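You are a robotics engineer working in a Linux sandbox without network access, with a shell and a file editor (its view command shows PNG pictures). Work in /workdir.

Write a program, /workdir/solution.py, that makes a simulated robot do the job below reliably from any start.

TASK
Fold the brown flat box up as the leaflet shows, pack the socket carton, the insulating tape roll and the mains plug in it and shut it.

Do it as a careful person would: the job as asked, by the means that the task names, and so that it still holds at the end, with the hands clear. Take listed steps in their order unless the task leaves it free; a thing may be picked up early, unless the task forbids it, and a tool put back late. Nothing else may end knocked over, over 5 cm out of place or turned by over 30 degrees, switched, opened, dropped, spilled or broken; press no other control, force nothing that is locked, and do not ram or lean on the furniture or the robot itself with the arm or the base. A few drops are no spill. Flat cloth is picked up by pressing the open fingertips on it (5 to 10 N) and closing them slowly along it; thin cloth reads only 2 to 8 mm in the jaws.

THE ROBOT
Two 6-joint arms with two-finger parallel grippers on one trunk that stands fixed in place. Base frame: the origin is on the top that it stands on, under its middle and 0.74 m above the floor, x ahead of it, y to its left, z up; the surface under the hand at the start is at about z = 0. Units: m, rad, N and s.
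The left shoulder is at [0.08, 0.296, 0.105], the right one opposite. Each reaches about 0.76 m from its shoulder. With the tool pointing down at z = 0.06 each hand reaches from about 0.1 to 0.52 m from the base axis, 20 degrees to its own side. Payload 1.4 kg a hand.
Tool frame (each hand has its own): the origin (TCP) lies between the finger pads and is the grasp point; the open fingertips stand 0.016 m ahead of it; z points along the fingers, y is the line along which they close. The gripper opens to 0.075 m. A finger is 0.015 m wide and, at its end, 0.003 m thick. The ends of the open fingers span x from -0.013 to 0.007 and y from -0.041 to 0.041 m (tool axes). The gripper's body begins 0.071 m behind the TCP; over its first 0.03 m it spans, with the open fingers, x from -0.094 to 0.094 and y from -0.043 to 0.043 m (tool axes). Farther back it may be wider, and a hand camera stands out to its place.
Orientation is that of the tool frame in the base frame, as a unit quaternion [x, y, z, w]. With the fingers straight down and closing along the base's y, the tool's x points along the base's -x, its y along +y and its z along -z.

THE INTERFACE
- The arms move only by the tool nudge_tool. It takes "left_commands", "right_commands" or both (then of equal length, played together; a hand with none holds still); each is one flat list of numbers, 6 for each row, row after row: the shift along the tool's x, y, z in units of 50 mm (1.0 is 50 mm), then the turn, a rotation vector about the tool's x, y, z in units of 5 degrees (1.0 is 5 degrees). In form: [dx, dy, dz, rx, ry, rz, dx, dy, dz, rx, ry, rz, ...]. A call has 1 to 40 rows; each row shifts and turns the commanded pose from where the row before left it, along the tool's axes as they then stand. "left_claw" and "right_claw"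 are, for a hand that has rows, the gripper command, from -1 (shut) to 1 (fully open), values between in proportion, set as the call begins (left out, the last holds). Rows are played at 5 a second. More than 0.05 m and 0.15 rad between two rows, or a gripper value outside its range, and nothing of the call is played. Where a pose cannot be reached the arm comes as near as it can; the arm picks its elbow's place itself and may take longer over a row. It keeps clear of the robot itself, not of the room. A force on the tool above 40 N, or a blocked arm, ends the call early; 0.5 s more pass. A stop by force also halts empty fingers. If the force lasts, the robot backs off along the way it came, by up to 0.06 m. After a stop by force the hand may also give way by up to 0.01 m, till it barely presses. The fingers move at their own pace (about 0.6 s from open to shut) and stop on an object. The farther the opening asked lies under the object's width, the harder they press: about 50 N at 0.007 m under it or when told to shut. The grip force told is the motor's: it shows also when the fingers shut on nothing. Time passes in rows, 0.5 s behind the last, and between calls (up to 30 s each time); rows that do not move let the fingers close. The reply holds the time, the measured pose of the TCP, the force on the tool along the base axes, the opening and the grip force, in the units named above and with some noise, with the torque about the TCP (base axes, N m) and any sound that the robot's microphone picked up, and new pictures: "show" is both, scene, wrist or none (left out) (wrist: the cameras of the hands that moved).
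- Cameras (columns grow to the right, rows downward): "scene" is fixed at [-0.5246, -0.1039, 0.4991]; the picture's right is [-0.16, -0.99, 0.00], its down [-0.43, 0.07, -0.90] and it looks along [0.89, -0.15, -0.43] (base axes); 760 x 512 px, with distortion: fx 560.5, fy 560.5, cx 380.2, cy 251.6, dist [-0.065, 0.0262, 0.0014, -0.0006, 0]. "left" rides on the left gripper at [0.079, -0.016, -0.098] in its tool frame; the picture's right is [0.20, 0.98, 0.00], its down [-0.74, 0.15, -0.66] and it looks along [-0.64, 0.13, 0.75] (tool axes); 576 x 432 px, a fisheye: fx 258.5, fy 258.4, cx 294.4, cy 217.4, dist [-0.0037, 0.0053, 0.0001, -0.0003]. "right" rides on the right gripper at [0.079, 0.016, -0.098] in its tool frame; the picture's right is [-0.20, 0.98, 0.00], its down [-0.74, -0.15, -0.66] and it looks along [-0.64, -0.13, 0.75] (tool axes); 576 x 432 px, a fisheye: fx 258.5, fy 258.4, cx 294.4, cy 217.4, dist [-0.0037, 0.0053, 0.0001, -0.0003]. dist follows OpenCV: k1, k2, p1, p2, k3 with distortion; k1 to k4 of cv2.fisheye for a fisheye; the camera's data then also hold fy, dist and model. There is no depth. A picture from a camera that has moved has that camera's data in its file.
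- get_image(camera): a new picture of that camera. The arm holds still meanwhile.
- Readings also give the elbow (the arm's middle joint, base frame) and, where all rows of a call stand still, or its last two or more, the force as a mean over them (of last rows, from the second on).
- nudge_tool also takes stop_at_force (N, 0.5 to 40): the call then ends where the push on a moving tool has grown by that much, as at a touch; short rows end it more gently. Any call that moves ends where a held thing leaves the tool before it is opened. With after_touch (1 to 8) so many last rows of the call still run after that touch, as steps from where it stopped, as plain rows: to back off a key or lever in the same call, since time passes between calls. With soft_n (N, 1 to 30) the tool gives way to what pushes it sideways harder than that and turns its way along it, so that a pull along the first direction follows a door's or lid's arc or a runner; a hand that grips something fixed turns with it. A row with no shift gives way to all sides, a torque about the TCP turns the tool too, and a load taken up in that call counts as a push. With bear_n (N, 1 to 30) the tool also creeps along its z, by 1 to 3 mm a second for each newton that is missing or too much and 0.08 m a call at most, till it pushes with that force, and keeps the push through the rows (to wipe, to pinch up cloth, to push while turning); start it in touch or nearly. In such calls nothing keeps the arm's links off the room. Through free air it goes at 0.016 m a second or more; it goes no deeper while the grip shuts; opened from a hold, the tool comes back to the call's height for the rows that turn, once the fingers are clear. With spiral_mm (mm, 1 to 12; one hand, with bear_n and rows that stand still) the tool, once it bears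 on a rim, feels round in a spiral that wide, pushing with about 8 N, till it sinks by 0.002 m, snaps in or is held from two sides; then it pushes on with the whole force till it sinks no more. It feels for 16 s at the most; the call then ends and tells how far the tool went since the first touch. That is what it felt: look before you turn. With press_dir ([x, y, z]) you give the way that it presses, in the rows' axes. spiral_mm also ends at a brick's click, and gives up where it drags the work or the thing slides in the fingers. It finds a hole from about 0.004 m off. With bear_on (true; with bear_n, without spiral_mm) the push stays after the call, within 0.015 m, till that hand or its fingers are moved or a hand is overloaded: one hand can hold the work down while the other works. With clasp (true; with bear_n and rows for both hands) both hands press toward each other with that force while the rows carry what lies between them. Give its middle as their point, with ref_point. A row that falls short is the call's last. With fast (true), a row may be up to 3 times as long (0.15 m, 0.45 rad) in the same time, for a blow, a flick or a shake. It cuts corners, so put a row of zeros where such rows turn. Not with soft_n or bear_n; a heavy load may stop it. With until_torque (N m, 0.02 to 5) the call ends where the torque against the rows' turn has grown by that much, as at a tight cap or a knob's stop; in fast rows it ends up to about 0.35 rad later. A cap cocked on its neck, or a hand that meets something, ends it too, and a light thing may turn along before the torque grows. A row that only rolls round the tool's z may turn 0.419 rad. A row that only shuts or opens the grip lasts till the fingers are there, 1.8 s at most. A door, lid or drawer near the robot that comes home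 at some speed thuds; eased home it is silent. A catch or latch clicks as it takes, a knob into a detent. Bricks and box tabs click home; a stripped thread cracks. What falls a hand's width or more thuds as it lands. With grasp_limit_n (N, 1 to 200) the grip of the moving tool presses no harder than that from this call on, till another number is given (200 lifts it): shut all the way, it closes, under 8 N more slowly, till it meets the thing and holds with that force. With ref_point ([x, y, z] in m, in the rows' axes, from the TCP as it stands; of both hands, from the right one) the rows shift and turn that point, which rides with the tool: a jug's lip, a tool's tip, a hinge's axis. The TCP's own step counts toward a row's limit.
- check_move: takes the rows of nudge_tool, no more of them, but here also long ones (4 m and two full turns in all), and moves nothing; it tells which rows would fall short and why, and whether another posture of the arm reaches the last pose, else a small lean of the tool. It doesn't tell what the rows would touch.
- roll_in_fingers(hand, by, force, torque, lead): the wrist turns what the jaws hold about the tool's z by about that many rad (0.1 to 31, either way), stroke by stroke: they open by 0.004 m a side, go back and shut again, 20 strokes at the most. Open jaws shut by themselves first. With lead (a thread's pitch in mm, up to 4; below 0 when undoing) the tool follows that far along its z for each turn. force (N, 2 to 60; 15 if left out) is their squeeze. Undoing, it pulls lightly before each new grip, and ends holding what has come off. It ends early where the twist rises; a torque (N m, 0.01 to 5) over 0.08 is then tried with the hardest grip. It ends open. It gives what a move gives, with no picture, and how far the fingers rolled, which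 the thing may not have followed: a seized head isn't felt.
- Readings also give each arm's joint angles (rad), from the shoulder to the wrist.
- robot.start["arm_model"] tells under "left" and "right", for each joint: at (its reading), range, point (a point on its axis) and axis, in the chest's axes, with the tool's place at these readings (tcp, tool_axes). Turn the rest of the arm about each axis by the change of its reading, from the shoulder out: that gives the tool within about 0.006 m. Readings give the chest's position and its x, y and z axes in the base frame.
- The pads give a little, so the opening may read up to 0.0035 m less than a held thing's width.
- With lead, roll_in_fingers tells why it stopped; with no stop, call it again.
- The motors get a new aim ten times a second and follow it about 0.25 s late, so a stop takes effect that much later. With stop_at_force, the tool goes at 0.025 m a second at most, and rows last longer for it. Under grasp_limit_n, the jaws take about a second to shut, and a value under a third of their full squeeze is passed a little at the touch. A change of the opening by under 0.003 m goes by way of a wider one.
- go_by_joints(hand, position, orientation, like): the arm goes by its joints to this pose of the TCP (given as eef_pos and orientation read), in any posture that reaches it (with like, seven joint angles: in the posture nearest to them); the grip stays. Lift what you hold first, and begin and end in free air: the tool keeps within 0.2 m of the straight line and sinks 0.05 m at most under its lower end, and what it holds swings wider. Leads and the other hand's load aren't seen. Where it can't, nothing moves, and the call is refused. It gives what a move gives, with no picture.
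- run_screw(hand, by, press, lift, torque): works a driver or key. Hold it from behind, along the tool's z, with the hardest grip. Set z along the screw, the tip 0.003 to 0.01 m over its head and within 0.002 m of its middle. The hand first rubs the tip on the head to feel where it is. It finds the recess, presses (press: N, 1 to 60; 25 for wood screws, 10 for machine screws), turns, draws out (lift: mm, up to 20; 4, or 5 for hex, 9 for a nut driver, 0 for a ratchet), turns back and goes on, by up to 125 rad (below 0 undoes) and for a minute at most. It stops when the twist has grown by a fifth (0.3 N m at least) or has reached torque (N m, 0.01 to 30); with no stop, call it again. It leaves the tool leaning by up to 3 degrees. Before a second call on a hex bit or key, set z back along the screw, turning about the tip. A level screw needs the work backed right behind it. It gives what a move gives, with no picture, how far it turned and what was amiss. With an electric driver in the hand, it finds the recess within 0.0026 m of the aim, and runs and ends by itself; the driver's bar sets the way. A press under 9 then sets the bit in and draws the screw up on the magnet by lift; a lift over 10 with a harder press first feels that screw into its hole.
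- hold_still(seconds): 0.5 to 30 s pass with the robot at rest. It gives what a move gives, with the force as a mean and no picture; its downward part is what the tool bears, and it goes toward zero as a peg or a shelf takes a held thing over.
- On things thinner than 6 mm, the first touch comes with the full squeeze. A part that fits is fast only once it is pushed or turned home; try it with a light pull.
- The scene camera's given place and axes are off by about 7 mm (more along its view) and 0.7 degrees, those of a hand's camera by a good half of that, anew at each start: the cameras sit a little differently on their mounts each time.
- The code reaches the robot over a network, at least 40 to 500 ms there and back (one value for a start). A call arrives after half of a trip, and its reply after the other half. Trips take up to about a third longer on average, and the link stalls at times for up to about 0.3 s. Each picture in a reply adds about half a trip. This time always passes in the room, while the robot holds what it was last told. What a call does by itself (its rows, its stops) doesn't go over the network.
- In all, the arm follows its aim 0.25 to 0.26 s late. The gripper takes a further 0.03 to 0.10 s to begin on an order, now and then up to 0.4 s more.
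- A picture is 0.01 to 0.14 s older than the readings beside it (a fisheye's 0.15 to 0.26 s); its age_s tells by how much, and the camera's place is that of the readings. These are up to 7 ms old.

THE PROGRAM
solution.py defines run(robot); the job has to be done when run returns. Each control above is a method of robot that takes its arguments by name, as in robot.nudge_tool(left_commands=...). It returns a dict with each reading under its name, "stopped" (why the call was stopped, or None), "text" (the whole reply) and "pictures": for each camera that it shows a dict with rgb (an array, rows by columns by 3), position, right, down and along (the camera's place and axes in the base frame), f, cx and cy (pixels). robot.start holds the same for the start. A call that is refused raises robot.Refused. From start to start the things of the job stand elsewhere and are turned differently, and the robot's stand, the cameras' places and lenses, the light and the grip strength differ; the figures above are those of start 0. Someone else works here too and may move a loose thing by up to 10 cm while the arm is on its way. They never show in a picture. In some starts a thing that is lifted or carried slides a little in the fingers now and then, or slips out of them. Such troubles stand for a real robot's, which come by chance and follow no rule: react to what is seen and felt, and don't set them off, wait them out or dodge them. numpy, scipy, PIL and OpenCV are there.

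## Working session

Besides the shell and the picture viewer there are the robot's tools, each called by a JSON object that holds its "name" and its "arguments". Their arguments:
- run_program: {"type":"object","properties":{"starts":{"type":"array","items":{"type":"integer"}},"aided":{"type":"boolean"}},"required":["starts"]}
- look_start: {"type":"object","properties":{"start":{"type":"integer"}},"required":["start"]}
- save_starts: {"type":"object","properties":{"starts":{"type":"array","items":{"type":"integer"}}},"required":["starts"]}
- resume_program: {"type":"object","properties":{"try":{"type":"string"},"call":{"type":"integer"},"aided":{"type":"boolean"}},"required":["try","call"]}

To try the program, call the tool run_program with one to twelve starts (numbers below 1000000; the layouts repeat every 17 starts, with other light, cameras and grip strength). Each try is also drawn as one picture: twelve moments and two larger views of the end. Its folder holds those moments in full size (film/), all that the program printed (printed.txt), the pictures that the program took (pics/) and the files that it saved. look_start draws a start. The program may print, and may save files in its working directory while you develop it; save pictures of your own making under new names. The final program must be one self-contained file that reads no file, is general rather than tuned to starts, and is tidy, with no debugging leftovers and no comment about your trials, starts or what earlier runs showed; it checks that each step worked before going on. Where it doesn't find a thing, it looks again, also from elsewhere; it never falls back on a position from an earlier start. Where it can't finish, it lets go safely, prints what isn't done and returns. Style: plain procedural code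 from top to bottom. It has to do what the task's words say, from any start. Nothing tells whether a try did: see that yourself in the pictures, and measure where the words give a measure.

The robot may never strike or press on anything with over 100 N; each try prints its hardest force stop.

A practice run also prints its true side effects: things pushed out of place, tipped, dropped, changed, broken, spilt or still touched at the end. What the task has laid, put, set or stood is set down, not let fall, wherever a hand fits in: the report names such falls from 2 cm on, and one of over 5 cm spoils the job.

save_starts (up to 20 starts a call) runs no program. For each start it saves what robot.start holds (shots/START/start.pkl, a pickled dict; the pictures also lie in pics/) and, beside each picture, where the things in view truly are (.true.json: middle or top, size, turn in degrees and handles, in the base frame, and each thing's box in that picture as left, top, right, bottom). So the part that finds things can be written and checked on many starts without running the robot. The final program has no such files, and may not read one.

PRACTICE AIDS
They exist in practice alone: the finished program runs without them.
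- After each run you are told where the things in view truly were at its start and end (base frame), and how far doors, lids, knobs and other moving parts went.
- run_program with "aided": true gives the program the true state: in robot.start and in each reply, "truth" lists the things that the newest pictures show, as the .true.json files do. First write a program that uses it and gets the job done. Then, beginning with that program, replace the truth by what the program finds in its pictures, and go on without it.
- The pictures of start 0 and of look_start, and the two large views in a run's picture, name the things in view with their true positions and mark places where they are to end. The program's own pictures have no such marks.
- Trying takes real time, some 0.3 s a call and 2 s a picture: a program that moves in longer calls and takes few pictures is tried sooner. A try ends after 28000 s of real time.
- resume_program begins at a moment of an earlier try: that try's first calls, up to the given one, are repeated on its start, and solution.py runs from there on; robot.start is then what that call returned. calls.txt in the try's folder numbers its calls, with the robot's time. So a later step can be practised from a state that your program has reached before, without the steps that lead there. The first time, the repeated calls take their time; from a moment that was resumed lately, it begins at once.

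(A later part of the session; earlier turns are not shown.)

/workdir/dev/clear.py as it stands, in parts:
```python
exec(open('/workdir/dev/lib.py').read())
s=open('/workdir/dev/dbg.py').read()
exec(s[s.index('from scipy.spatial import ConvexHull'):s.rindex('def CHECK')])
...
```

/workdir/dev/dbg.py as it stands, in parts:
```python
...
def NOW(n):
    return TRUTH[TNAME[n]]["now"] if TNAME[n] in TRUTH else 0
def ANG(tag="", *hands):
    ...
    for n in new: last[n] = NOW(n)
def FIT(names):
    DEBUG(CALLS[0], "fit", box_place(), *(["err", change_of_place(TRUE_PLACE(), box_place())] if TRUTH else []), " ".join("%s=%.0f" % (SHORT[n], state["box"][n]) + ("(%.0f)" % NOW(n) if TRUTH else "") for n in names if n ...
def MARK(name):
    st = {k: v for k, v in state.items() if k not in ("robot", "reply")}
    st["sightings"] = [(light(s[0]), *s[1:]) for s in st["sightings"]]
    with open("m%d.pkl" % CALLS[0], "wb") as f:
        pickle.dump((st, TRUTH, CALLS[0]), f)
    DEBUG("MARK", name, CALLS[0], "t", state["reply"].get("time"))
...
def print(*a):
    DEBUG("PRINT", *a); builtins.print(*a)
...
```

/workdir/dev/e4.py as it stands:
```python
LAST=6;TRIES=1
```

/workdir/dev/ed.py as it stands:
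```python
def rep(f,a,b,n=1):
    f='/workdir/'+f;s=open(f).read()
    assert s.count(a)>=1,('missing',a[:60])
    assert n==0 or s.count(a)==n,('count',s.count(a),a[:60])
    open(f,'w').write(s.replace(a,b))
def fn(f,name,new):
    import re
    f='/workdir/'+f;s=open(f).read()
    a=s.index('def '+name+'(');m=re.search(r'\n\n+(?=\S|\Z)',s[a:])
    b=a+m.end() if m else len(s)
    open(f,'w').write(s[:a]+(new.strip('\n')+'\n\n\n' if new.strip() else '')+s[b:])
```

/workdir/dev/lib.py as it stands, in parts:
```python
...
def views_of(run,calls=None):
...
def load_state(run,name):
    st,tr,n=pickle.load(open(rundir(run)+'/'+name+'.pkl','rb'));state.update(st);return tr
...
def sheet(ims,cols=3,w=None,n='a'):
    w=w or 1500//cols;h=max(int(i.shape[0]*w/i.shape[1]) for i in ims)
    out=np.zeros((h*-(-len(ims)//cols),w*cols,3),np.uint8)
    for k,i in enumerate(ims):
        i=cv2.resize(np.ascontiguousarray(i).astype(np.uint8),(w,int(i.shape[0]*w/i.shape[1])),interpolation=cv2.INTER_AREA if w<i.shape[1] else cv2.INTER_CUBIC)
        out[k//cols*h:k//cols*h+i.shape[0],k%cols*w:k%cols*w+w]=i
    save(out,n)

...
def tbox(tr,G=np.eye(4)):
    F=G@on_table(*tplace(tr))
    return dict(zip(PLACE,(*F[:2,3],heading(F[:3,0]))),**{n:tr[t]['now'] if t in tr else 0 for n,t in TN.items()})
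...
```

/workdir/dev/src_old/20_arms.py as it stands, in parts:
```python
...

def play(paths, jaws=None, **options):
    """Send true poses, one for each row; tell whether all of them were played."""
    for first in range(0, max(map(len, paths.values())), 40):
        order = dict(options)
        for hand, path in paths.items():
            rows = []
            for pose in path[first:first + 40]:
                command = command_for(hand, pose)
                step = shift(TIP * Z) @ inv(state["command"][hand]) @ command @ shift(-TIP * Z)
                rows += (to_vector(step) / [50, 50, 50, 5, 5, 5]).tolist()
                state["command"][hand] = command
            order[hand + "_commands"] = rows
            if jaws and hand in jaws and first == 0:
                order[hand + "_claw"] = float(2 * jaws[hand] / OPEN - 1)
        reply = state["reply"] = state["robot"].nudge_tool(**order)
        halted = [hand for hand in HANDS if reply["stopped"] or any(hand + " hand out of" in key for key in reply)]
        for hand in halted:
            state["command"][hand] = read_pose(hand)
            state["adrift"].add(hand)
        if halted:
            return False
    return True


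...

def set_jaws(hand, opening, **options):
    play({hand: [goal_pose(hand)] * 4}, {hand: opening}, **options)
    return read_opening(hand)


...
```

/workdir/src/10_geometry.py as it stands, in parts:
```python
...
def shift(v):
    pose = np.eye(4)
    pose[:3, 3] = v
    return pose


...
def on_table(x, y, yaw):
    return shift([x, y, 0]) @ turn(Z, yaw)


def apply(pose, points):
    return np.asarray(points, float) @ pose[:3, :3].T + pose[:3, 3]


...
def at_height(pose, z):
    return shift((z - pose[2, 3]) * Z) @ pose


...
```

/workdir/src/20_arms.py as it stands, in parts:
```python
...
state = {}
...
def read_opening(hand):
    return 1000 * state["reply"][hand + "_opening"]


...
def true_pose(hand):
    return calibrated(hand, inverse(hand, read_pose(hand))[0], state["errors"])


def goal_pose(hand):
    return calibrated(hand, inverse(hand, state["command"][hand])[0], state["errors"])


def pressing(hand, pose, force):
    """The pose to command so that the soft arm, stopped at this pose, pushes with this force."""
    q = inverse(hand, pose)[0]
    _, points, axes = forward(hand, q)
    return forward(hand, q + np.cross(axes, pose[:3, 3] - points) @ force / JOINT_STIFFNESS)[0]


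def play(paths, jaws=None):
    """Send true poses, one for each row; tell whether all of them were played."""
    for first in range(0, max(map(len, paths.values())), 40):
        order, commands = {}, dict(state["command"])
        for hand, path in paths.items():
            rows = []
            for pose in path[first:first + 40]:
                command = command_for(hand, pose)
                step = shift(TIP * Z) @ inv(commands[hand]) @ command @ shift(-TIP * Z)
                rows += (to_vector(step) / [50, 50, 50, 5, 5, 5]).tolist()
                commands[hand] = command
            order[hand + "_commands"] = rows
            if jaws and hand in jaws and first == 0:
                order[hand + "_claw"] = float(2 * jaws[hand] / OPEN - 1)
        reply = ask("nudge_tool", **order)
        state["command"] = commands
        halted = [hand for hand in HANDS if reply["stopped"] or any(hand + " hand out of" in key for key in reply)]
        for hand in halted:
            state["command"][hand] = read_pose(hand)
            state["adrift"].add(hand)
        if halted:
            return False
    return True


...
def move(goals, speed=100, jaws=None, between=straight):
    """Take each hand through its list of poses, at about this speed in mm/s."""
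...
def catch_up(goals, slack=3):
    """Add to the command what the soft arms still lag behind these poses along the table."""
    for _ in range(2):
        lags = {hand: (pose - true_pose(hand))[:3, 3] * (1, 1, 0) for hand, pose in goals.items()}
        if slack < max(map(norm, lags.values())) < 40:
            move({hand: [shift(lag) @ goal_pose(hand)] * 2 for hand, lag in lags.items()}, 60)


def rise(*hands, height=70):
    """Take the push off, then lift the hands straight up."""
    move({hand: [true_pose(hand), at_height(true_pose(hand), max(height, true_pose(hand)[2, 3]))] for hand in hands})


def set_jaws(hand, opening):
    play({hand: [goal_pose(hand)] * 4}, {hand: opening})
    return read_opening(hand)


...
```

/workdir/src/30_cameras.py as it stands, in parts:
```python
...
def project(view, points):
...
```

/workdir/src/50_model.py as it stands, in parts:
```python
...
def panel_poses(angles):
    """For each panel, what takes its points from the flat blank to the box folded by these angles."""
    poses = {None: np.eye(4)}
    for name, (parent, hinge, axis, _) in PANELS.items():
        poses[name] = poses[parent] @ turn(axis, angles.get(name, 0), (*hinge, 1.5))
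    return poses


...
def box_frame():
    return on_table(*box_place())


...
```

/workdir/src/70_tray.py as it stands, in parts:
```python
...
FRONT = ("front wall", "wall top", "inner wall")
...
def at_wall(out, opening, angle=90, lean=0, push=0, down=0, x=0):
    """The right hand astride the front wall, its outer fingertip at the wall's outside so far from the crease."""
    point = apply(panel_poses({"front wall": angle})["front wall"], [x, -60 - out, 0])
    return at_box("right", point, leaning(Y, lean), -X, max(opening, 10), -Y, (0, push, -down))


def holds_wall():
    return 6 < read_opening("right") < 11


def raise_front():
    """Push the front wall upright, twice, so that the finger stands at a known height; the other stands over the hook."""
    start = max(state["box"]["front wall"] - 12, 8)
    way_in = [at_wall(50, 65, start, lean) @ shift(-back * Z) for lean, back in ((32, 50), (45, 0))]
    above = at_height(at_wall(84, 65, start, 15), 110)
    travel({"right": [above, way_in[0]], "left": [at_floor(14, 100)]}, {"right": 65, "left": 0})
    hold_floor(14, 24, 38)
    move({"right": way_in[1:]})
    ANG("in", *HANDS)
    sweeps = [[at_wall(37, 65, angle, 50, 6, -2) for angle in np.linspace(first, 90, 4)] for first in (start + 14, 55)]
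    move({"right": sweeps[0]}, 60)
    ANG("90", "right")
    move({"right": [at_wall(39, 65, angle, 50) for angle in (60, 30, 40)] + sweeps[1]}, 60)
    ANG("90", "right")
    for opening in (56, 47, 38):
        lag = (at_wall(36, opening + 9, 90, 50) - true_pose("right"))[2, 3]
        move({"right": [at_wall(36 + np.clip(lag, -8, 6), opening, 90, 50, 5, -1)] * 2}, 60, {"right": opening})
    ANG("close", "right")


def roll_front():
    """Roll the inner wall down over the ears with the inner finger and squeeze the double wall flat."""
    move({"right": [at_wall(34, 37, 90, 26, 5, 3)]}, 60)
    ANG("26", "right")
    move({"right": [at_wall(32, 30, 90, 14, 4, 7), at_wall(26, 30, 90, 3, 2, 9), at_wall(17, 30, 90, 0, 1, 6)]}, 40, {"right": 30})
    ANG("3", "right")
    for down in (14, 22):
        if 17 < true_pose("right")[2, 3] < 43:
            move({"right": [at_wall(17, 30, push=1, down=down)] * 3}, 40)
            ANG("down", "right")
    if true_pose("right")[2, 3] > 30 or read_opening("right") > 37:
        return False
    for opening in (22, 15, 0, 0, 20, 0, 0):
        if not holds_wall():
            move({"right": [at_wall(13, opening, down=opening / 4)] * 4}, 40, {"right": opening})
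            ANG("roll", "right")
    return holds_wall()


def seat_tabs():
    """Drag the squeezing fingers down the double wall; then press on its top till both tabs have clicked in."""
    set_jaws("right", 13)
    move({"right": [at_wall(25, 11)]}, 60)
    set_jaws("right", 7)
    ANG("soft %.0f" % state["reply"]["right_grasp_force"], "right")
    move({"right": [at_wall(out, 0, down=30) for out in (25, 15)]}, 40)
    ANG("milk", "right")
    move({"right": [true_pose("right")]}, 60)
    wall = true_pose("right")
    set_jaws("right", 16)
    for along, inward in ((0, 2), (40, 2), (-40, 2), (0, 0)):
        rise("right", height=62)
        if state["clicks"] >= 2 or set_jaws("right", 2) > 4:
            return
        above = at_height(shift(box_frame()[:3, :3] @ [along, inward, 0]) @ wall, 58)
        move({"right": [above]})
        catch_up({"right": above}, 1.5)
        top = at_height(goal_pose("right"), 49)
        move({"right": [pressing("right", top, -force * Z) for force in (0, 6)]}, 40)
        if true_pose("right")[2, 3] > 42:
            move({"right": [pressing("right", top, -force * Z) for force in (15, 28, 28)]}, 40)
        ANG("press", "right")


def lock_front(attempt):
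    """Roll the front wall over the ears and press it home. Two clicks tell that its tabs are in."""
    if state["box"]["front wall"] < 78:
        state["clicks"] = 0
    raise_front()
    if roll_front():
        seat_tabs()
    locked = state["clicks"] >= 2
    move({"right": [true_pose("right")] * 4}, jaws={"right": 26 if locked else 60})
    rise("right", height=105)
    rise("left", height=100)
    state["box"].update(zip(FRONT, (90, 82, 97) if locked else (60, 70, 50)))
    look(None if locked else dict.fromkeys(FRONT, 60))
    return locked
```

{"name": "resume_program", "arguments": {"try": "074_start10", "call": 245, "aided": true}}

```text
start 10: the program ran to its end; ended at 578 s after 17 calls; force stops 0; side effects: none; picture: runs/077_start10/film.png
truly, at the start (base frame, m): brown flat box middle [0.28, -0.146, 0.002], turned 73.0 degrees; socket carton middle [0.315, -0.39, 0.013], turned 136.0 degrees; brown flat box inside top [0.279, -0.145, 0.003], turned 73.0 degrees; insulating tape roll middle [0.329, 0.203, 0.009], turned -172.0 degrees; mains plug middle [0.335, 0.109, 0.01], turned 15.0 degrees; brown flat box left front ear middle [0.329, -0.281, 0.002], turned to -0.0 degrees (shut 90.0, open 0.0); brown flat box inner wall middle [0.41, -0.186, 0.002], turned to -0.0 degrees (shut 90.0, open 0.0); brown flat box wall top middle [0.385, -0.179, 0.002], turned to -0.0 degrees (shut 90.0, open 0.0); brown flat box front wall middle [0.361, -0.171, 0.002], turned to -0.0 degrees (shut 90.0, open 0.0); brown flat box left side middle [0.246, -0.255, 0.002], turned to 0.0 degrees (shut 90.0, open 0.0); brown flat box right front ear middle [0.397, -0.063, 0.002], turned to -0.0 degrees (shut 90.0, open 0.0); brown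 flat box left back ear middle [0.166, -0.23, 0.002], turned to 0.0 degrees (shut 90.0, open 0.0); brown flat box back wall middle [0.2, -0.121, 0.002], turned to -0.0 degrees (shut 90.0, open 0.0); brown flat box right side middle [0.314, -0.037, 0.002], turned to 0.0 degrees (shut 90.0, open 0.0); brown flat box left lid wing middle [0.091, -0.195, 0.002], turned to 0.0 degrees (shut 90.0, open 0.0); brown flat box right back ear middle [0.235, -0.012, 0.002], turned to 0.0 degrees (shut 90.0, open 0.0)
truly, at the end (base frame, m): brown flat box middle [0.284, -0.127, 0.002], turned 17.0 degrees; socket carton middle [0.315, -0.39, 0.013], turned 136.0 degrees; brown flat box inside top [0.284, -0.126, 0.003], turned 17.0 degrees; insulating tape roll middle [0.207, 0.338, 0.009], turned 172.0 degrees; mains plug middle [0.302, 0.332, 0.01], turned -40.0 degrees; brown flat box inner wall middle [0.305, -0.196, 0.06], turned to 20.7 degrees (shut 90.0, open 0.0); brown flat box left front ear middle [0.239, -0.206, 0.027], turned to 82.0 degrees (shut 90.0, open 0.0); brown flat box left side middle [0.194, -0.155, 0.024], turned to 82.9 degrees (shut 90.0, open 0.0); brown flat box wall top middle [0.31, -0.211, 0.04], turned to 59.3 degrees (shut 90.0, open 0.0); brown flat box left back ear middle [0.201, -0.093, 0.027], turned to 91.0 degrees (shut 90.0, open 0.0); brown flat box lid middle [0.236, 0.029, 0.002], turned to -0.1 degrees (shut 90.0, open 0.0); brown flat box front wall middle [0.306, -0.199, 0.02], turned to 52.4 degrees (shut 90.0, open 0.0); brown flat box back wall middle [0.259, -0.047, 0.002], turned to 0.1 degrees (shut 90.0, open 0.0); brown flat box left lid wing middle [0.136, 0.001, 0.002], turned to 0.3 degrees (shut 90.0, open 0.0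); brown flat box right back ear middle [0.333, -0.053, 0.026], turned to 92.4 degrees (shut 90.0, open 0.0); brown flat box right front ear middle [0.365, -0.167, 0.027], turned to 83.0 degrees (shut 90.0, open 0.0)
truly, parts that move: brown flat box left front ear turns from 90 (shut) to 0 (open) degrees: -0 at the start, -0 to 103.3 on the way, 82 at the end; brown flat box inner wall turns from 90 (shut) to 0 (open) degrees: -0 at the start, -0 to 44.5 on the way, 20.7 at the end; brown flat box wall top turns from 90 (shut) to 0 (open) degrees: -0 at the start, -0 to 70.1 on the way, 59.3 at the end; brown flat box front wall turns from 90 (shut) to 0 (open) degrees: -0 at the start, -0 to 92.1 on the way, 52.4 at the end; brown flat box left side turns from 90 (shut) to 0 (open) degrees: 0 at the start, 0 to 85.4 on the way, 82.9 at the end; brown flat box right front ear turns from 90 (shut) to 0 (open) degrees: -0 at the start, -0 to 104.1 on the way, 83 at the end; brown flat box left back ear turns from 90 (shut) to 0 (open) degrees: 0 at the start, 0 to 91 on the way, 91 at the end; brown flat box back wall turns from 90 (shut) to 0 (open) degrees: -0 at the start, -0 to 0.2 on the way, 0.1 at the end
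```

{"name": "resume_program", "arguments": {"try": "074_start8", "call": 232, "aided": true}}

```text
start 8: the program ran to its end; ended at 700 s after 50 calls; force stops 0; side effects: none; picture: runs/078_start8/film.png
truly, at the start (base frame, m): brown flat box middle [0.198, -0.221, 0.002], turned 85.0 degrees; brown flat box inside top [0.196, -0.221, 0.003], turned 85.0 degrees; insulating tape roll middle [0.13, 0.139, 0.009], turned 46.0 degrees; mains plug middle [0.203, -0.016, 0.01], turned -123.0 degrees; brown flat box inner wall middle [0.333, -0.233, 0.002], turned to 0.0 degrees (shut 90.0, open 0.0); brown flat box wall top middle [0.308, -0.231, 0.002], turned to -0.0 degrees (shut 90.0, open 0.0); brown flat box left front ear middle [0.274, -0.342, 0.002], turned to -0.0 degrees (shut 90.0, open 0.0); brown flat box front wall middle [0.282, -0.229, 0.002], turned to -0.0 degrees (shut 90.0, open 0.0); brown flat box right front ear middle [0.294, -0.115, 0.002], turned to -0.0 degrees (shut 90.0, open 0.0); brown flat box left side middle [0.188, -0.335, 0.002], turned to 0.0 degrees (shut 90.0, open 0.0); brown flat box right side middle [0.208, -0.108, 0.002], turned to 0.0 degrees (shut 90.0, open 0.0); brown flat box left back ear middle [0.105, -0.327, 0.002], turned to 0.0 degrees (shut 90.0, open 0.0); brown flat box back wall middle [0.114, -0.214, 0.002], turned to -0.0 degrees (shut 90.0, open 0.0); brown flat box right back ear middle [0.125, -0.1, 0.002], turned to 0.0 degrees (shut 90.0, open 0.0); brown flat box lid middle [0.035, -0.207, 0.002], turned to -0.0 degrees (shut 90.0, open 0.0); brown flat box left lid wing middle [0.023, -0.31, 0.002], turned to 0.0 degrees (shut 90.0, open 0.0)
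truly, at the end (base frame, m): brown flat box middle [0.295, -0.13, 0.002], turned 16.0 degrees; socket carton middle [0.142, -0.53, 0.013], turned -156.0 degrees; brown flat box inside top [0.295, -0.128, 0.003], turned 16.0 degrees; insulating tape roll middle [0.22, 0.339, 0.009], turned 110.0 degrees; mains plug middle [0.316, 0.334, 0.01], turned -41.0 degrees; brown flat box inner wall middle [0.313, -0.192, 0.048], turned to 60.4 degrees (shut 90.0, open 0.0); brown flat box left front ear middle [0.25, -0.206, 0.026], turned to 84.7 degrees (shut 90.0, open 0.0); brown flat box left side middle [0.206, -0.156, 0.024], turned to 86.4 degrees (shut 90.0, open 0.0); brown flat box wall top middle [0.32, -0.214, 0.041], turned to 55.9 degrees (shut 90.0, open 0.0); brown flat box left back ear middle [0.214, -0.094, 0.025], turned to 93.3 degrees (shut 90.0, open 0.0); brown flat box lid middle [0.249, 0.027, 0.002], turned to -0.1 degrees (shut 90.0, open 0.0); brown flat box front wall middle [0.316, -0.202, 0.02], turned to 52.9 degrees (shut 90.0, open 0.0); brown flat box back wall middle [0.272, -0.049, 0.002], turned to 0.1 degrees (shut 90.0, open 0.0); brown flat box left lid wing middle [0.149, 0.001, 0.002], turned to 0.2 degrees (shut 90.0, open 0.0); brown flat box right back ear middle [0.344, -0.056, 0.025], turned to 92.4 degrees (shut 90.0, open 0.0); brown flat box right front ear middle [0.374, -0.17, 0.026], turned to 84.7 degrees (shut 90.0, open 0.0)
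truly, parts that move: brown flat box inner wall turns from 90 (shut) to 0 (open) degrees: 0 at the start, 0 to 109.9 on the way, 60.4 at the end; brown flat box wall top turns from 90 (shut) to 0 (open) degrees: -0 at the start, -0 to 98.4 on the way, 55.9 at the end; brown flat box left front ear turns from 90 (shut) to 0 (open) degrees: -0 at the start, -0 to 102.1 on the way, 84.7 at the end; brown flat box front wall turns from 90 (shut) to 0 (open) degrees: -0 at the start, -0 to 91.5 on the way, 52.9 at the end; brown flat box right front ear turns from 90 (shut) to 0 (open) degrees: -0 at the start, -0 to 100.2 on the way, 84.7 at the end; brown flat box left side turns from 90 (shut) to 0 (open) degrees: 0 at the start, 0 to 90.3 on the way, 86.4 at the end; brown flat box right side turns from 90 (shut) to 0 (open) degrees: 0 at the start, 0 to 90.3 on the way, 86.4 at the end; brown flat box left back ear turns from 90 (shut) to 0 (open) degrees: 0 at the start, 0 to 93.4 on the way, 93.3 at the end
```

```bash
cd /workdir; for r in 077 078; do grep -v "held thing" runs/${r}*/log.txt | cut -c1-170 ; done
```

```text
MARK lock_front(0,) 245 t 545.8
248 in l[-21 18 -5.4] F[-2 12 28] o0.1 r[2 -84 30.4] F[3 -2 2] o65.4 | Ls=79 Rs=84 Lf=81 Rf=82 Lb=91 Rb=92 fw=17 wt=59 iw=18 off [4. 1. 0.] 
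249 90 r[5 -40 57.5] F[2 -7 -4] o65.6 | Rs=83 Lf=103 Rf=97 fw=91 wt=53 off [4. 1. 0.] 
250 90 r[4 -40 62.8] F[2 -9 -2] o65.6 | Ls=81 Rf=104 off [4. 0. 0.] 
253 close r[4 -48 52.7] F[0 -2 3] o38.3 |  off [4. 0. 0.] 
254 26 r[4 -44 45.4] F[-1 -6 4] o37.9 | wt=51 iw=31 off [4. 0. 0.] 
255 3 r[5 -48 46.7] F[-1 -4 24] o29.6 | Ls=83 iw=44 off [4. 0. 0.] 
262 fit [ 294.2 -131.4   16.9] err [-2.1 -3.3 -0.2] fw=56(52) wt=41(59) iw=39(21)
MARK lock_front(1,) 262 t 576.9
MARK lock_front(0,) 232 t 601.5
235 in l[-22 20 -7.5] F[-0 7 26] o0.0 r[-0 -87 31.2] F[-0 -1 2] o64.8 | Ls=80 Rs=84 Lf=85 Rf=85 Lb=93 Rb=92 fw=15 wt=60 iw=18 off [3. 2. 0.] 
236 90 r[3 -42 59.3] F[-6 -3 -3] o65.2 | Lf=96 Rf=90 fw=85 wt=56 off [3. 2. 0.] 
237 90 r[2 -39 64.0] F[-6 -0 -2] o65.2 | Lf=102 Rf=100 fw=92 wt=54 off [3. 1. 0.] 
240 close r[2 -48 54.0] F[-0 -2 1] o38.7 | Ls=82 Rf=98 off [3. 1. 0.] 
241 26 r[2 -43 44.1] F[-4 -4 2] o38.3 | wt=56 iw=29 off [3. 1. 0.] 
242 3 r[-0 -47 19.0] F[6 -2 7] o30.3 | Ls=90 Rs=90 Lf=92 Rf=92 wt=98 iw=43 off [3. 1. 0.] 
243 down r[-4 -48 8.6] F[-5 -1 6] o29.9 | iw=52 off [3. 1. 0.] 
244 roll r[-3 -52 8.3] F[2 0 2] o23.3 | Lf=90 Rf=90 fw=89 wt=95 iw=64 off [3. 1. 0.] 
245 roll r[-3 -55 9.7] F[2 -0 2] o16.2 | Ls=88 Rs=88 wt=76 iw=94 off [3. 1. 0.] 
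246 roll r[-3 -60 10.1] F[0 -1 -2] o9.0 | wt=70 iw=110 off [ 3. -0.  0.] 
249 soft 34 r[-0 -60 22.1] F[-0 0 -0] o8.8 |  off [ 4. -0.  0.] 
250 milk r[-2 -61 17.8] F[1 0 26] o8.8 |  off [ 4. -0.  0.] 
257 press r[-0 -60 46.1] F[1 -0 23] o1.9 | iw=108 off [ 4. -1.  0.] 
262 press r[39 -58 46.7] F[0 0 24] o1.4 |  off [ 4. -1.  0.] 
268 press r[-39 -58 46.7] F[1 -0 24] o1.4 |  off [ 4. -2.  0.] 
275 press r[-2 -62 46.2] F[1 -1 23] o1.4 | iw=106 off [ 4. -2.  0.] 
282 fit [ 294.1 -133.8   16.3] err [-1.4 -1.2 -0. ] fw=56(53) wt=48(56) iw=69(60)
MARK lock_front(1,) 282 t 697.8
```

```bash
cd /workdir && grep -H -B2 -A1 "click" runs/0[2-7]*/log.txt | grep -v "held thing" | sed 's#runs/##; s#/log.txt##' | cut -c1-130 | grep -v "^--" | head -90
```

```text
037_start2-198 press r[-0 -56 52.2] F[-6 -4 -1] o0.2 |  
037_start2-199 press r[-1 -58 47.5] F[4 4 7] o0.2 | wt=78 iw=101 
037_start2:   ! 200 [('heard', 'click, click')]
037_start2-200 press r[-1 -58 46.2] F[0 2 16] o0.2 | wt=81 iw=98 
059_start0-228 roll r[-1 -57 7.1] F[0 0 -1] o8.2 |  off [ 5.  3. -0.] 
059_start0-231 open r[-1 -58 6.4] F[1 2 0] o24.7 | wt=75 iw=104 off [ 5.  2. -0.] 
059_start0:   ! 238 [('heard', 'click, click')]
059_start0-238 press r[-3 -50 44.0] F[2 -1 18] o0.0 | wt=85 iw=94 off [ 5.  2. -0.] 
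062_start4-525 roll r[-1 -58 5.2] F[1 2 -0] o8.4 | fw=90  
062_start4-528 open r[-0 -59 4.7] F[-0 -0 0] o24.4 | wt=74 iw=105  
062_start4:   ! 536 [('heard', 'click, click')]
062_start4-536 press r[-3 -53 45.0] F[4 -1 18] o0.0 | wt=84 iw=94  
062_start6-621 roll r[-2 -59 5.4] F[1 1 -1] o8.3 |   
062_start6-624 open r[-2 -59 5.0] F[1 1 0] o24.2 | wt=74 iw=104  
062_start6:   ! 632 [('heard', 'click, click')]
062_start6-632 press r[-3 -53 45.6] F[1 -1 17] o0.2 | wt=85 iw=94  
072_start7-275 up r[-2 -56 23.1] F[-1 -1 0] o12.2 | wt=72 iw=100  
072_start7-276 soft 20 r[-1 -55 23.0] F[-1 -0 1] o8.9 | wt=70 iw=110  
072_start7:   ! 277 [('heard', 'click, click')]
072_start7-277 milk r[-3 -57 18.6] F[-1 1 26] o8.9 | wt=80 iw=100  
```

```bash
cd /workdir && ls runs/074_start8/pics/*.png | head -40 | xargs -n1 basename | tr '\n' ' '; ls runs/078_start8/pics/*.png | tail -5; cat dev/pv.py
```

```text
000_left.png 000_right.png 000_scene.png 007_scene.png 008_left.png 009_right.png 012_left.png 014_left.png 017_left.png 019_left.png 022_left.png 026_right.png 028_right.png 031_right.png 033_right.png 036_right.png 038_right.png 042_scene.png 043_left.png 044_right.png 052_left.png 063_left.png 068_left.png 079_left.png 087_scene.png 088_left.png 089_right.png 095_scene.png 096_left.png 097_right.png 099_scene.png 100_left.png 101_right.png 103_left.png 106_left.png 108_left.png 110_left.png 113_left.png 115_left.png 117_left.png runs/078_start8/pics/277_right.png
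runs/078_start8/pics/327_scene.png
runs/078_start8/pics/328_left.png
runs/078_start8/pics/329_right.png
exec(open('/workdir/dev/lib.py').read())
run=rundir(sys.argv[1]); n=int(sys.argv[2]) if len(sys.argv)>2 else 3
fs=sorted(glob.glob(run+'/pics/*.png'),key=lambda p:int(os.path.basename(p).split('_')[0]))
if len(sys.argv)>3: fs=[f for f in fs if any(k in os.path.basename(f) for k in sys.argv[3].split(','))]
fs=fs[-n:]; print([os.path.basename(f) for f in fs])
sheet([np.array(Image.open(f).convert('RGB')) for f in fs],min(n,3 if n<10 else 4),w=500 if n<10 else 400)
```

```bash
cd /workdir && cat > dev/t22.py <<'E'
exec(open('/workdir/dev/lib.py').read())
vs=[v for v in views_of('074_start8',range(100,140)) if v['name']!='scene']
tr=load_state('074_start8','m232')
import re
best=[]
for v in vs:
    b=tbox(v['truth'],v['gauge']); F=on_table(b['x'],b['y'],b['yaw'])
    p=project(v,apply(F,[[-70,-55,3],[70,-55,3],[0,-55,3],[0,-45,3]]))
    if (p>5).all() and (p[:,0]<570).all() and (p[:,1]<425).all(): best.append((norm(p[2]-p[3]),v,F))
best.sort(key=lambda t:-t[0])
ims=[]
for s,v,F in best[:2]:
    xs,ys=np.meshgrid(np.arange(-100,100,.25),np.arange(-35,-170,-.25))
    p=project(v,apply(F,np.c_[xs.ravel(),ys.ravel(),np.full(xs.size,3)])).astype(np.float32)
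    ims.append(cv2.remap(v['raw'],p[:,0].reshape(xs.shape),p[:,1].reshape(xs.shape),cv2.INTER_CUBIC)); print(s,v['file'])
sheet(ims,2,750)
E
python3 dev/t22.py
```

```text
14.985178104229405 /workdir/runs/074_start8/pics/126_right.png
13.71889474221474 /workdir/runs/074_start8/pics/137_right.png
```

View /workdir/v/a.png

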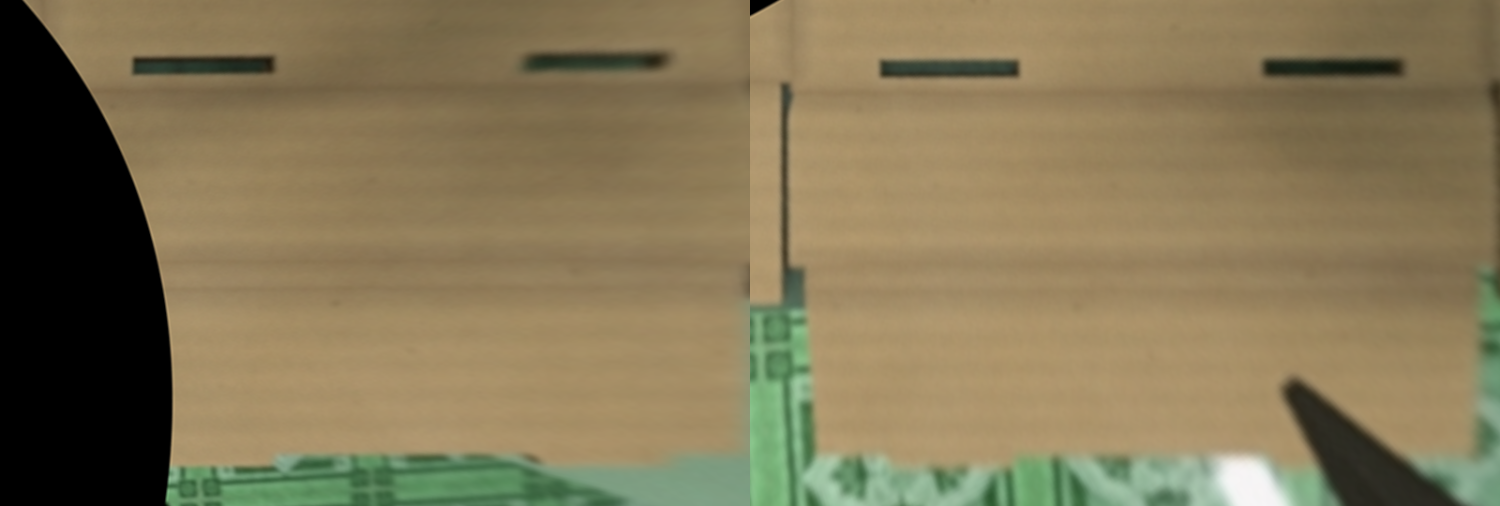

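```bash
cd /workdir/dev && python3 - <<'E'
from ed import *
rep('src/70_tray.py','sweeps = [[at_wall(37, 65,','sweeps = [[at_wall(35, 65,')
rep('src/70_tray.py','[at_wall(39, 65, angle, 50) for','[at_wall(37, 65, angle, 50) for')
rep('src/70_tray.py','''        lag = (at_wall(36, opening + 9, 90, 50) - true_pose("right"))[2, 3]
        move({"right": [at_wall(36 + np.clip(lag, -8, 6), opening, 90, 50, 5, -1)] * 2}''','''        lag = (at_wall(35, opening + 9, 90, 50) - true_pose("right"))[2, 3]
        move({"right": [at_wall(35 + np.clip(lag, -8, 6), opening, 90, 50, 5, -1)] * 2}''')
fn('src/70_tray.py','roll_front','''def roll_front():
    """Roll the inner wall down over the ears with the inner finger and squeeze the double wall flat."""
    move({"right": [at_wall(33, 38, 90, 26, 5, 4), at_wall(32, 38, 90, 8, 4, 10)]}, 60)
    ANG("8", "right")
    move({"right": [at_wall(28, 30, 90, 3, 3, 10), at_wall(17, 30, 90, 0, 1, 6)]}, 40, {"right": 30})
    ANG("0", "right")
    for down in (8, 15, 22):
        if 7 < true_pose("right")[2, 3] < 43:
            move({"right": [at_wall(8, 30, push=1, down=down)] * 3}, 40)
            ANG("down", "right")
    if true_pose("right")[2, 3] > 30 or read_opening("right") > 37:
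        return False
    MARK("rolled")
    for opening in (22, 15, 0, 0, 20, 0, 0):
        if not holds_wall():
            move({"right": [at_wall(6, opening, down=opening / 6)] * 4}, 40, {"right": opening})
            ANG("roll" + FINE(), "right")
    return holds_wall()
''')
rep('src/70_tray.py','''    ANG("soft %.0f" % state["reply"]["right_grasp_force"], "right")''','''    ANG("soft" + FINE(), "right")''')
rep('src/70_tray.py','''    set_jaws("right", 13)
''','''    set_jaws("right", 13)
    ANG("13" + FINE(), "right")
''')
rep('src/70_tray.py','ANG("milk", "right")','ANG("milk" + FINE(), "right")')
rep('src/70_tray.py','ANG("press", "right")','ANG("press" + FINE(), "right")')
rep('dev/dbg.py','def FIT(names):','''def FINE():
    a = [NOW(n) for n in FRONT]
    tab = apply(panel_poses(dict(zip(FRONT, a)))["inner wall"], [0, -159.3, 1.5])
    return " g%.0f <%.1f %.1f %.1f tab %.1f %.1f>" % (state["reply"]["right_grasp_force"], *a, *tab[1:])
def FIT(names):''')
E
cd .. && ./mk dev/e4.py runs/074_start8/m232.pkl runs/074_start9/m220.pkl runs/074_start10/m245.pkl runs/074_start11/m229.pkl
```

```text
(no output)
```

{"name": "resume_program", "arguments": {"try": "074_start10", "call": 245, "aided": true}}

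```text
start 10: the program ran to its end; ended at 628 s after 51 calls; force stops 0; side effects: none; picture: runs/079_start10/film.png
truly, at the start (base frame, m): brown flat box middle [0.28, -0.146, 0.002], turned 73.0 degrees; socket carton middle [0.315, -0.39, 0.013], turned 136.0 degrees; brown flat box inside top [0.279, -0.145, 0.003], turned 73.0 degrees; insulating tape roll middle [0.329, 0.203, 0.009], turned -172.0 degrees; mains plug middle [0.335, 0.109, 0.01], turned 15.0 degrees; brown flat box left front ear middle [0.329, -0.281, 0.002], turned to -0.0 degrees (shut 90.0, open 0.0); brown flat box inner wall middle [0.41, -0.186, 0.002], turned to -0.0 degrees (shut 90.0, open 0.0); brown flat box wall top middle [0.385, -0.179, 0.002], turned to -0.0 degrees (shut 90.0, open 0.0); brown flat box front wall middle [0.361, -0.171, 0.002], turned to -0.0 degrees (shut 90.0, open 0.0); brown flat box left side middle [0.246, -0.255, 0.002], turned to 0.0 degrees (shut 90.0, open 0.0); brown flat box right front ear middle [0.397, -0.063, 0.002], turned to -0.0 degrees (shut 90.0, open 0.0); brown flat box left back ear middle [0.166, -0.23, 0.002], turned to 0.0 degrees (shut 90.0, open 0.0); brown flat box back wall middle [0.2, -0.121, 0.002], turned to -0.0 degrees (shut 90.0, open 0.0); brown flat box right side middle [0.314, -0.037, 0.002], turned to 0.0 degrees (shut 90.0, open 0.0); brown flat box left lid wing middle [0.091, -0.195, 0.002], turned to 0.0 degrees (shut 90.0, open 0.0); brown flat box right back ear middle [0.235, -0.012, 0.002], turned to 0.0 degrees (shut 90.0, open 0.0)
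truly, at the end (base frame, m): brown flat box middle [0.286, -0.131, 0.002], turned 17.0 degrees; socket carton middle [0.315, -0.39, 0.013], turned 136.0 degrees; brown flat box inside top [0.285, -0.129, 0.003], turned 17.0 degrees; insulating tape roll middle [0.207, 0.338, 0.009], turned 172.0 degrees; mains plug middle [0.302, 0.332, 0.01], turned -40.0 degrees; brown flat box wall top middle [0.303, -0.187, 0.048], turned to 70.3 degrees (shut 90.0, open 0.0); brown flat box left side middle [0.198, -0.158, 0.024], turned to 88.2 degrees (shut 90.0, open 0.0); brown flat box left front ear middle [0.242, -0.206, 0.025], turned to 89.6 degrees (shut 90.0, open 0.0); brown flat box inner wall middle [0.302, -0.183, 0.027], turned to 106.1 degrees (shut 90.0, open 0.0); brown flat box left back ear middle [0.205, -0.095, 0.025], turned to 91.0 degrees (shut 90.0, open 0.0); brown flat box front wall middle [0.304, -0.19, 0.024], turned to 89.5 degrees (shut 90.0, open 0.0); brown flat box lid middle [0.238, 0.025, 0.002], turned to -0.2 degrees (shut 90.0, open 0.0); brown flat box back wall middle [0.261, -0.051, 0.002], turned to 0.1 degrees (shut 90.0, open 0.0); brown flat box left lid wing middle [0.138, -0.003, 0.002], turned to 0.2 degrees (shut 90.0, open 0.0); brown flat box right back ear middle [0.333, -0.057, 0.025], turned to 92.3 degrees (shut 90.0, open 0.0); brown flat box lid flap middle [0.216, 0.096, 0.002], turned to 0.1 degrees (shut 90.0, open 0.0)
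truly, parts that move: brown flat box left front ear turns from 90 (shut) to 0 (open) degrees: -0 at the start, -0 to 103.3 on the way, 89.6 at the end; brown flat box inner wall turns from 90 (shut) to 0 (open) degrees: -0 at the start, -0 to 109.5 on the way, 106.1 at the end; brown flat box wall top turns from 90 (shut) to 0 (open) degrees: -0 at the start, -0 to 97.1 on the way, 70.3 at the end; brown flat box front wall turns from 90 (shut) to 0 (open) degrees: -0 at the start, -0 to 91.8 on the way, 89.5 at the end; brown flat box left side turns from 90 (shut) to 0 (open) degrees: 0 at the start, 0 to 90 on the way, 88.2 at the end; brown flat box right front ear turns from 90 (shut) to 0 (open) degrees: -0 at the start, -0 to 101.2 on the way, 89.6 at the end; brown flat box left back ear turns from 90 (shut) to 0 (open) degrees: 0 at the start, 0 to 91 on the way, 91 at the end; brown flat box back wall turns from 90 (shut) to 0 (open) degrees: -0 at the start, -0 to 0.2 on the way, 0.1 at the end
```

{"name": "resume_program", "arguments": {"try": "074_start8", "call": 232, "aided": true}}

```text
start 8: the program ran to its end; ended at 671 s after 34 calls; force stops 0; side effects: none; picture: runs/080_start8/film.png
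truly, at the start (base frame, m): brown flat box middle [0.198, -0.221, 0.002], turned 85.0 degrees; brown flat box inside top [0.196, -0.221, 0.003], turned 85.0 degrees; insulating tape roll middle [0.13, 0.139, 0.009], turned 46.0 degrees; mains plug middle [0.203, -0.016, 0.01], turned -123.0 degrees; brown flat box inner wall middle [0.333, -0.233, 0.002], turned to 0.0 degrees (shut 90.0, open 0.0); brown flat box wall top middle [0.308, -0.231, 0.002], turned to -0.0 degrees (shut 90.0, open 0.0); brown flat box left front ear middle [0.274, -0.342, 0.002], turned to -0.0 degrees (shut 90.0, open 0.0); brown flat box front wall middle [0.282, -0.229, 0.002], turned to -0.0 degrees (shut 90.0, open 0.0); brown flat box right front ear middle [0.294, -0.115, 0.002], turned to -0.0 degrees (shut 90.0, open 0.0); brown flat box left side middle [0.188, -0.335, 0.002], turned to 0.0 degrees (shut 90.0, open 0.0); brown flat box right side middle [0.208, -0.108, 0.002], turned to 0.0 degrees (shut 90.0, open 0.0); brown flat box left back ear middle [0.105, -0.327, 0.002], turned to 0.0 degrees (shut 90.0, open 0.0); brown flat box back wall middle [0.114, -0.214, 0.002], turned to -0.0 degrees (shut 90.0, open 0.0); brown flat box right back ear middle [0.125, -0.1, 0.002], turned to 0.0 degrees (shut 90.0, open 0.0); brown flat box lid middle [0.035, -0.207, 0.002], turned to -0.0 degrees (shut 90.0, open 0.0); brown flat box left lid wing middle [0.023, -0.31, 0.002], turned to 0.0 degrees (shut 90.0, open 0.0)
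truly, at the end (base frame, m): brown flat box middle [0.295, -0.124, 0.002], turned 17.0 degrees; socket carton middle [0.142, -0.53, 0.013], turned -156.0 degrees; brown flat box inside top [0.295, -0.123, 0.003], turned 17.0 degrees; insulating tape roll middle [0.22, 0.339, 0.009], turned 110.0 degrees; mains plug middle [0.316, 0.334, 0.01], turned -41.0 degrees; brown flat box wall top middle [0.312, -0.18, 0.047], turned to 82.2 degrees (shut 90.0, open 0.0); brown flat box left front ear middle [0.251, -0.199, 0.025], turned to 89.6 degrees (shut 90.0, open 0.0); brown flat box front wall middle [0.313, -0.184, 0.024], turned to 89.4 degrees (shut 90.0, open 0.0); brown flat box inner wall middle [0.311, -0.177, 0.025], turned to 96.8 degrees (shut 90.0, open 0.0); brown flat box left side middle [0.207, -0.151, 0.024], turned to 88.8 degrees (shut 90.0, open 0.0); brown flat box right side middle [0.383, -0.098, 0.024], turned to 88.8 degrees (shut 90.0, open 0.0); brown flat box left back ear middle [0.215, -0.089, 0.024], turned to 93.0 degrees (shut 90.0, open 0.0); brown flat box lid flap middle [0.227, 0.103, 0.002], turned to 0.1 degrees (shut 90.0, open 0.0); brown flat box right back ear middle [0.343, -0.05, 0.024], turned to 92.1 degrees (shut 90.0, open 0.0); brown flat box right lid wing middle [0.347, 0.064, 0.002], turned to 0.2 degrees (shut 90.0, open 0.0); brown flat box back wall middle [0.271, -0.044, 0.002], turned to 0.0 degrees (shut 90.0, open 0.0)
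truly, parts that move: brown flat box inner wall turns from 90 (shut) to 0 (open) degrees: 0 at the start, 0 to 111.1 on the way, 96.8 at the end; brown flat box wall top turns from 90 (shut) to 0 (open) degrees: -0 at the start, -0 to 98.4 on the way, 82.2 at the end; brown flat box left front ear turns from 90 (shut) to 0 (open) degrees: -0 at the start, -0 to 102.3 on the way, 89.6 at the end; brown flat box front wall turns from 90 (shut) to 0 (open) degrees: -0 at the start, -0 to 91.3 on the way, 89.4 at the end; brown flat box right front ear turns from 90 (shut) to 0 (open) degrees: -0 at the start, -0 to 98.1 on the way, 89.6 at the end; brown flat box left side turns from 90 (shut) to 0 (open) degrees: 0 at the start, 0 to 90.4 on the way, 88.8 at the end; brown flat box right side turns from 90 (shut) to 0 (open) degrees: 0 at the start, 0 to 90.4 on the way, 88.8 at the end; brown flat box left back ear turns from 90 (shut) to 0 (open) degrees: 0 at the start, 0 to 93.4 on the way, 93 at the end
The box is folded, packed and shut.
```

```bash
cd /workdir; for r in 079 080; do grep -v "held thing" runs/${r}*/log.txt | cut -c1-150 ; done
```

```text
MARK lock_front(0,) 245 t 545.8
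248 in l[-21 19 -5.8] F[-3 11 28] o0.1 r[3 -84 30.6] F[5 -3 0] o65.4 | Ls=79 Rs=84 Lf=81 Rf=82 Lb=91 Rb=92 fw=17 wt=59 iw=18 off [4. 1. 0.] 
249 90 r[5 -41 54.4] F[-0 -7 -7] o65.6 | Rs=82 Lf=98 Rf=92 fw=86 wt=54 off [4. 1. 0.] 
250 90 r[3 -40 59.1] F[-0 -6 -3] o65.6 | Lf=103 Rf=99 fw=92 wt=51 off [4. 1. 0.] 
253 close r[4 -49 51.2] F[-2 -2 0] o38.4 | Rf=101 off [4. 1. 0.] 
254 8 r[4 -45 44.9] F[1 -7 14] o37.7 | Ls=82 wt=47 iw=46 off [4. 1. 0.] 
255 0 r[0 -48 18.7] F[-1 -2 3] o30.3 | Ls=90 Rs=90 Lf=91 Rf=90 wt=93 iw=50 off [4. 0. 0.] 
256 down r[-1 -48 6.5] F[0 -1 5] o30.3 | wt=97 iw=54 off [4. 0. 0.] 
MARK rolled 256 t 568.3
257 roll g17 <89.3 92.2 67.1 tab -38.3 3.7> r[-1 -53 6.7] F[2 -1 5] o23.7 | fw=89 wt=92 iw=67 off [4. 0. 0.] 
258 roll g19 <90.2 74.4 93.9 tab -45.5 3.5> r[-1 -55 7.1] F[1 -1 4] o16.9 | wt=74 iw=94 off [4. 0. 0.] 
259 roll g20 <90.0 70.7 109.5 tab -55.1 3.0> r[-1 -61 7.1] F[2 -1 2] o8.9 | wt=71 iw=110 off [ 5. -1.  0.] 
260 13 g0 <89.7 69.8 108.4 tab -53.5 3.2> r[-1 -60 4.9] F[2 -1 1] o12.6 |  off [ 5. -1.  0.] 
262 soft g33 <90.3 70.7 109.4 tab -55.0 3.0> r[1 -61 20.7] F[-1 -2 1] o8.8 |  off [ 5. -1.  0.] 
263 milk g33 <90.4 71.2 109.0 tab -55.0 2.9> r[-1 -62 17.3] F[4 1 28] o8.8 |  off [ 5. -2.  0.] 
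271 press g1 <89.7 70.1 107.6 tab -53.1 3.2> r[-0 -59 47.1] F[1 0 23] o1.3 | iw=108 off [ 5. -2.  0.] 
277 press g0 <89.6 70.3 107.1 tab -52.8 3.2> r[40 -60 46.3] F[2 0 24] o1.5 |  off [ 5. -3.  0.] 
282 press g0 <89.6 70.3 106.7 tab -52.5 3.2> r[-39 -60 47.5] F[3 0 22] o1.5 |  off [ 5. -3.  0.] 
289 press g1 <89.5 70.4 106.3 tab -52.3 3.2> r[-0 -63 46.8] F[1 -1 22] o1.5 |  off [ 6. -4.  0.] 
296 fit [ 296.  -135.1   17. ] err [-2.4 -3.  -0.1] fw=90(90) wt=87(70) iw=115(106)
MARK lock_front(1,) 296 t 627.4
MARK lock_front(0,) 232 t 601.5
235 in l[-23 20 -7.5] F[-2 8 25] o0.0 r[-0 -87 31.6] F[-0 1 1] o64.8 | Ls=80 Rs=84 Lf=85 Rf=85 Lb=93 Rb=92 fw=15 wt=60 iw=18 off [3. 2. 0.] 
236 90 r[4 -42 57.7] F[3 -6 -1] o65.4 | Lf=93 Rf=88 fw=83 wt=57 off [3. 2. 0.] 
237 90 r[1 -39 62.2] F[2 -8 -3] o65.4 | Lf=102 Rf=98 fw=91 wt=54 off [3. 2. 0.] 
240 close r[2 -48 52.7] F[-0 -3 2] o37.7 |  off [3. 1. 0.] 
241 8 r[2 -42 37.4] F[-0 -3 8] o38.0 | Ls=87 Rs=87 Lf=96 Rf=96 wt=71 iw=33 off [3. 1. 0.] 
242 0 r[-1 -47 19.6] F[1 -1 6] o30.0 | Ls=90 Rs=90 Lf=92 Rf=92 wt=98 iw=42 off [3. 1. 0.] 
243 down r[-2 -47 8.7] F[-4 -1 5] o30.1 | iw=51 off [3. 1. 0.] 
244 down r[-4 -48 1.1] F[-0 -2 8] o29.9 | Lf=90 Rf=90 iw=53 off [3. 1. 0.] 
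MARK rolled 244 t 629.9
245 roll g12 <88.6 90.3 70.9 tab -39.8 3.6> r[-4 -53 2.1] F[2 -1 2] o22.9 | fw=89 wt=90 iw=71 off [3. 1. 0.] 
246 roll g0 <89.2 71.4 102.7 tab -50.2 3.3> r[-4 -56 2.6] F[-8 -1 -1] o17.7 | Ls=88 Rs=88 wt=71 iw=103 off [3. 1. 1.] 
247 roll g60 <90.0 69.1 111.1 tab -55.1 3.2> r[-2 -58 3.1] F[1 0 -1] o8.4 | wt=69 iw=111 off [4. 3. 0.] tilt 1
248 13 g0 <89.4 70.7 104.7 tab -51.2 3.3> r[-1 -58 4.7] F[0 0 -0] o13.2 | wt=71 iw=105 off [5. 1. 1.] 
250 soft g18 <90.0 69.8 110.2 tab -54.9 3.1> r[1 -58 24.1] F[2 0 -0] o9.0 | iw=110 off [5. 2. 1.] 
   ! 251 [('heard', 'click, click')]
251 milk g19 <89.8 82.3 98.2 tab -55.0 1.7> r[-2 -59 12.9] F[3 1 24] o9.1 | wt=82 iw=98 off [4. 2. 1.] 
265 fit [ 294.1 -127.8   16.8] err [-1.3 -1.2 -0.6] 
PRINT The box is folded, packed and shut.
MARK end 266 t 670.6
```

```bash
cd /workdir/dev && python3 - <<'E'
from ed import *
rep('src/70_tray.py','[at_wall(33, 38, 90, 26, 5, 4), at_wall(32, 38, 90, 8, 4, 10)]','[at_wall(33, 38, 90, 30, 5, 4), at_wall(27, 38, 90, 16, 5, 13)]')
rep('src/70_tray.py','[at_wall(28, 30, 90, 3, 3, 10), at_wall(17, 30, 90, 0, 1, 6)]','[at_wall(25, 30, 90, 7, 3, 12), at_wall(17, 30, 90, 0, 1, 6)]')
rep('src/20_arms.py','''def play(paths, jaws=None):''','''def play(paths, jaws=None, **options):''')
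rep('src/20_arms.py','''        order, commands = {}, dict(state["command"])''','''        order, commands = dict(options), dict(state["command"])''')
rep('src/20_arms.py','''def set_jaws(hand, opening):
    play({hand: [goal_pose(hand)] * 4}, {hand: opening})''','''def set_jaws(hand, opening, **options):
    play({hand: [goal_pose(hand)] * 4}, {hand: opening}, **options)''')
fn('src/70_tray.py','seat_tabs','''def stroke_wall(squeeze):
    """Squeeze the tabs over their slots; then let the fingers slip down the double wall, to drag the tabs in."""
    set_jaws("right", 13)
    move({"right": [at_wall(25, 0)]}, 60)
    set_jaws("right", 0)
    ANG("soft" + FINE(), "right")
    move({"right": [at_wall(25, 0, down=24)] * 2}, 60)
    set_jaws("right", 0, grasp_limit_n=squeeze)
    move({"right": [at_wall(17, 0, down=30)] * 3}, 40)
    ANG("milk" + FINE(), "right")
    move({"right": [true_pose("right")]}, 60)
    set_jaws("right", 0, grasp_limit_n=200)


def press_wall():
    """Let go of the double wall and press on the inner edge of its top."""
    above = at_height(shift(2 * box_frame()[:3, 1]) @ true_pose("right"), 58)
    set_jaws("right", 16)
    rise("right", height=62)
    if set_jaws("right", 2) > 4:
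        return
    move({"right": [above]})
    catch_up({"right": above}, 1.5)
    top = at_height(goal_pose("right"), 49)
    move({"right": [pressing("right", top, -force * Z) for force in (0, 6)]}, 40)
    if true_pose("right")[2, 3] > 42:
        move({"right": [pressing("right", top, -force * Z) for force in (15, 28, 28)]}, 40)
    ANG("press" + FINE(), "right")
    rise("right", height=62)
''')
rep('src/70_tray.py','''    if state["box"]["front wall"] < 78:
        state["clicks"] = 0
    raise_front()
    if roll_front():
        seat_tabs()
''','''    if state["box"]["front wall"] < 78:
        state["clicks"] = 0
    raise_front()
    if roll_front():
        for squeeze in (18, 13, 22):
            if state["clicks"] < 2:
                stroke_wall(squeeze)
        if state["clicks"] < 2:
            press_wall()
''')
E
cd .. && ./mk dev/e4.py runs/074_start8/m232.pkl runs/074_start9/m220.pkl runs/074_start10/m245.pkl runs/074_start11/m229.pkl; cat fin
```

```text
#!/usr/bin/env python3
# build the clean solution.py
import glob,re
s=''.join(open(f).read().strip('\n')+'\n\n\n' for f in sorted(glob.glob('/workdir/src/[1-8]*.py')))
s=''.join(l for l in s.splitlines(True) if not re.match(r'\s*(DEBUG|CHECK|ANG|FIT|ITEM|MARK|SNAP)\(',l))
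s=s.replace(' as refusal:',':')
s=re.sub(r'\n{4,}','\n\n\n',s).rstrip('\n')+'\n'
assert not re.search(r'\b(DEBUG|CHECK|ANG|FIT|ITEM|MARK|SNAP|TRUE_PLACE|TRUTH)\b',s)
compile(s,'solution.py','exec');open('/workdir/solution.py','w').write(s);print(len(s.splitlines()),'lines')
```

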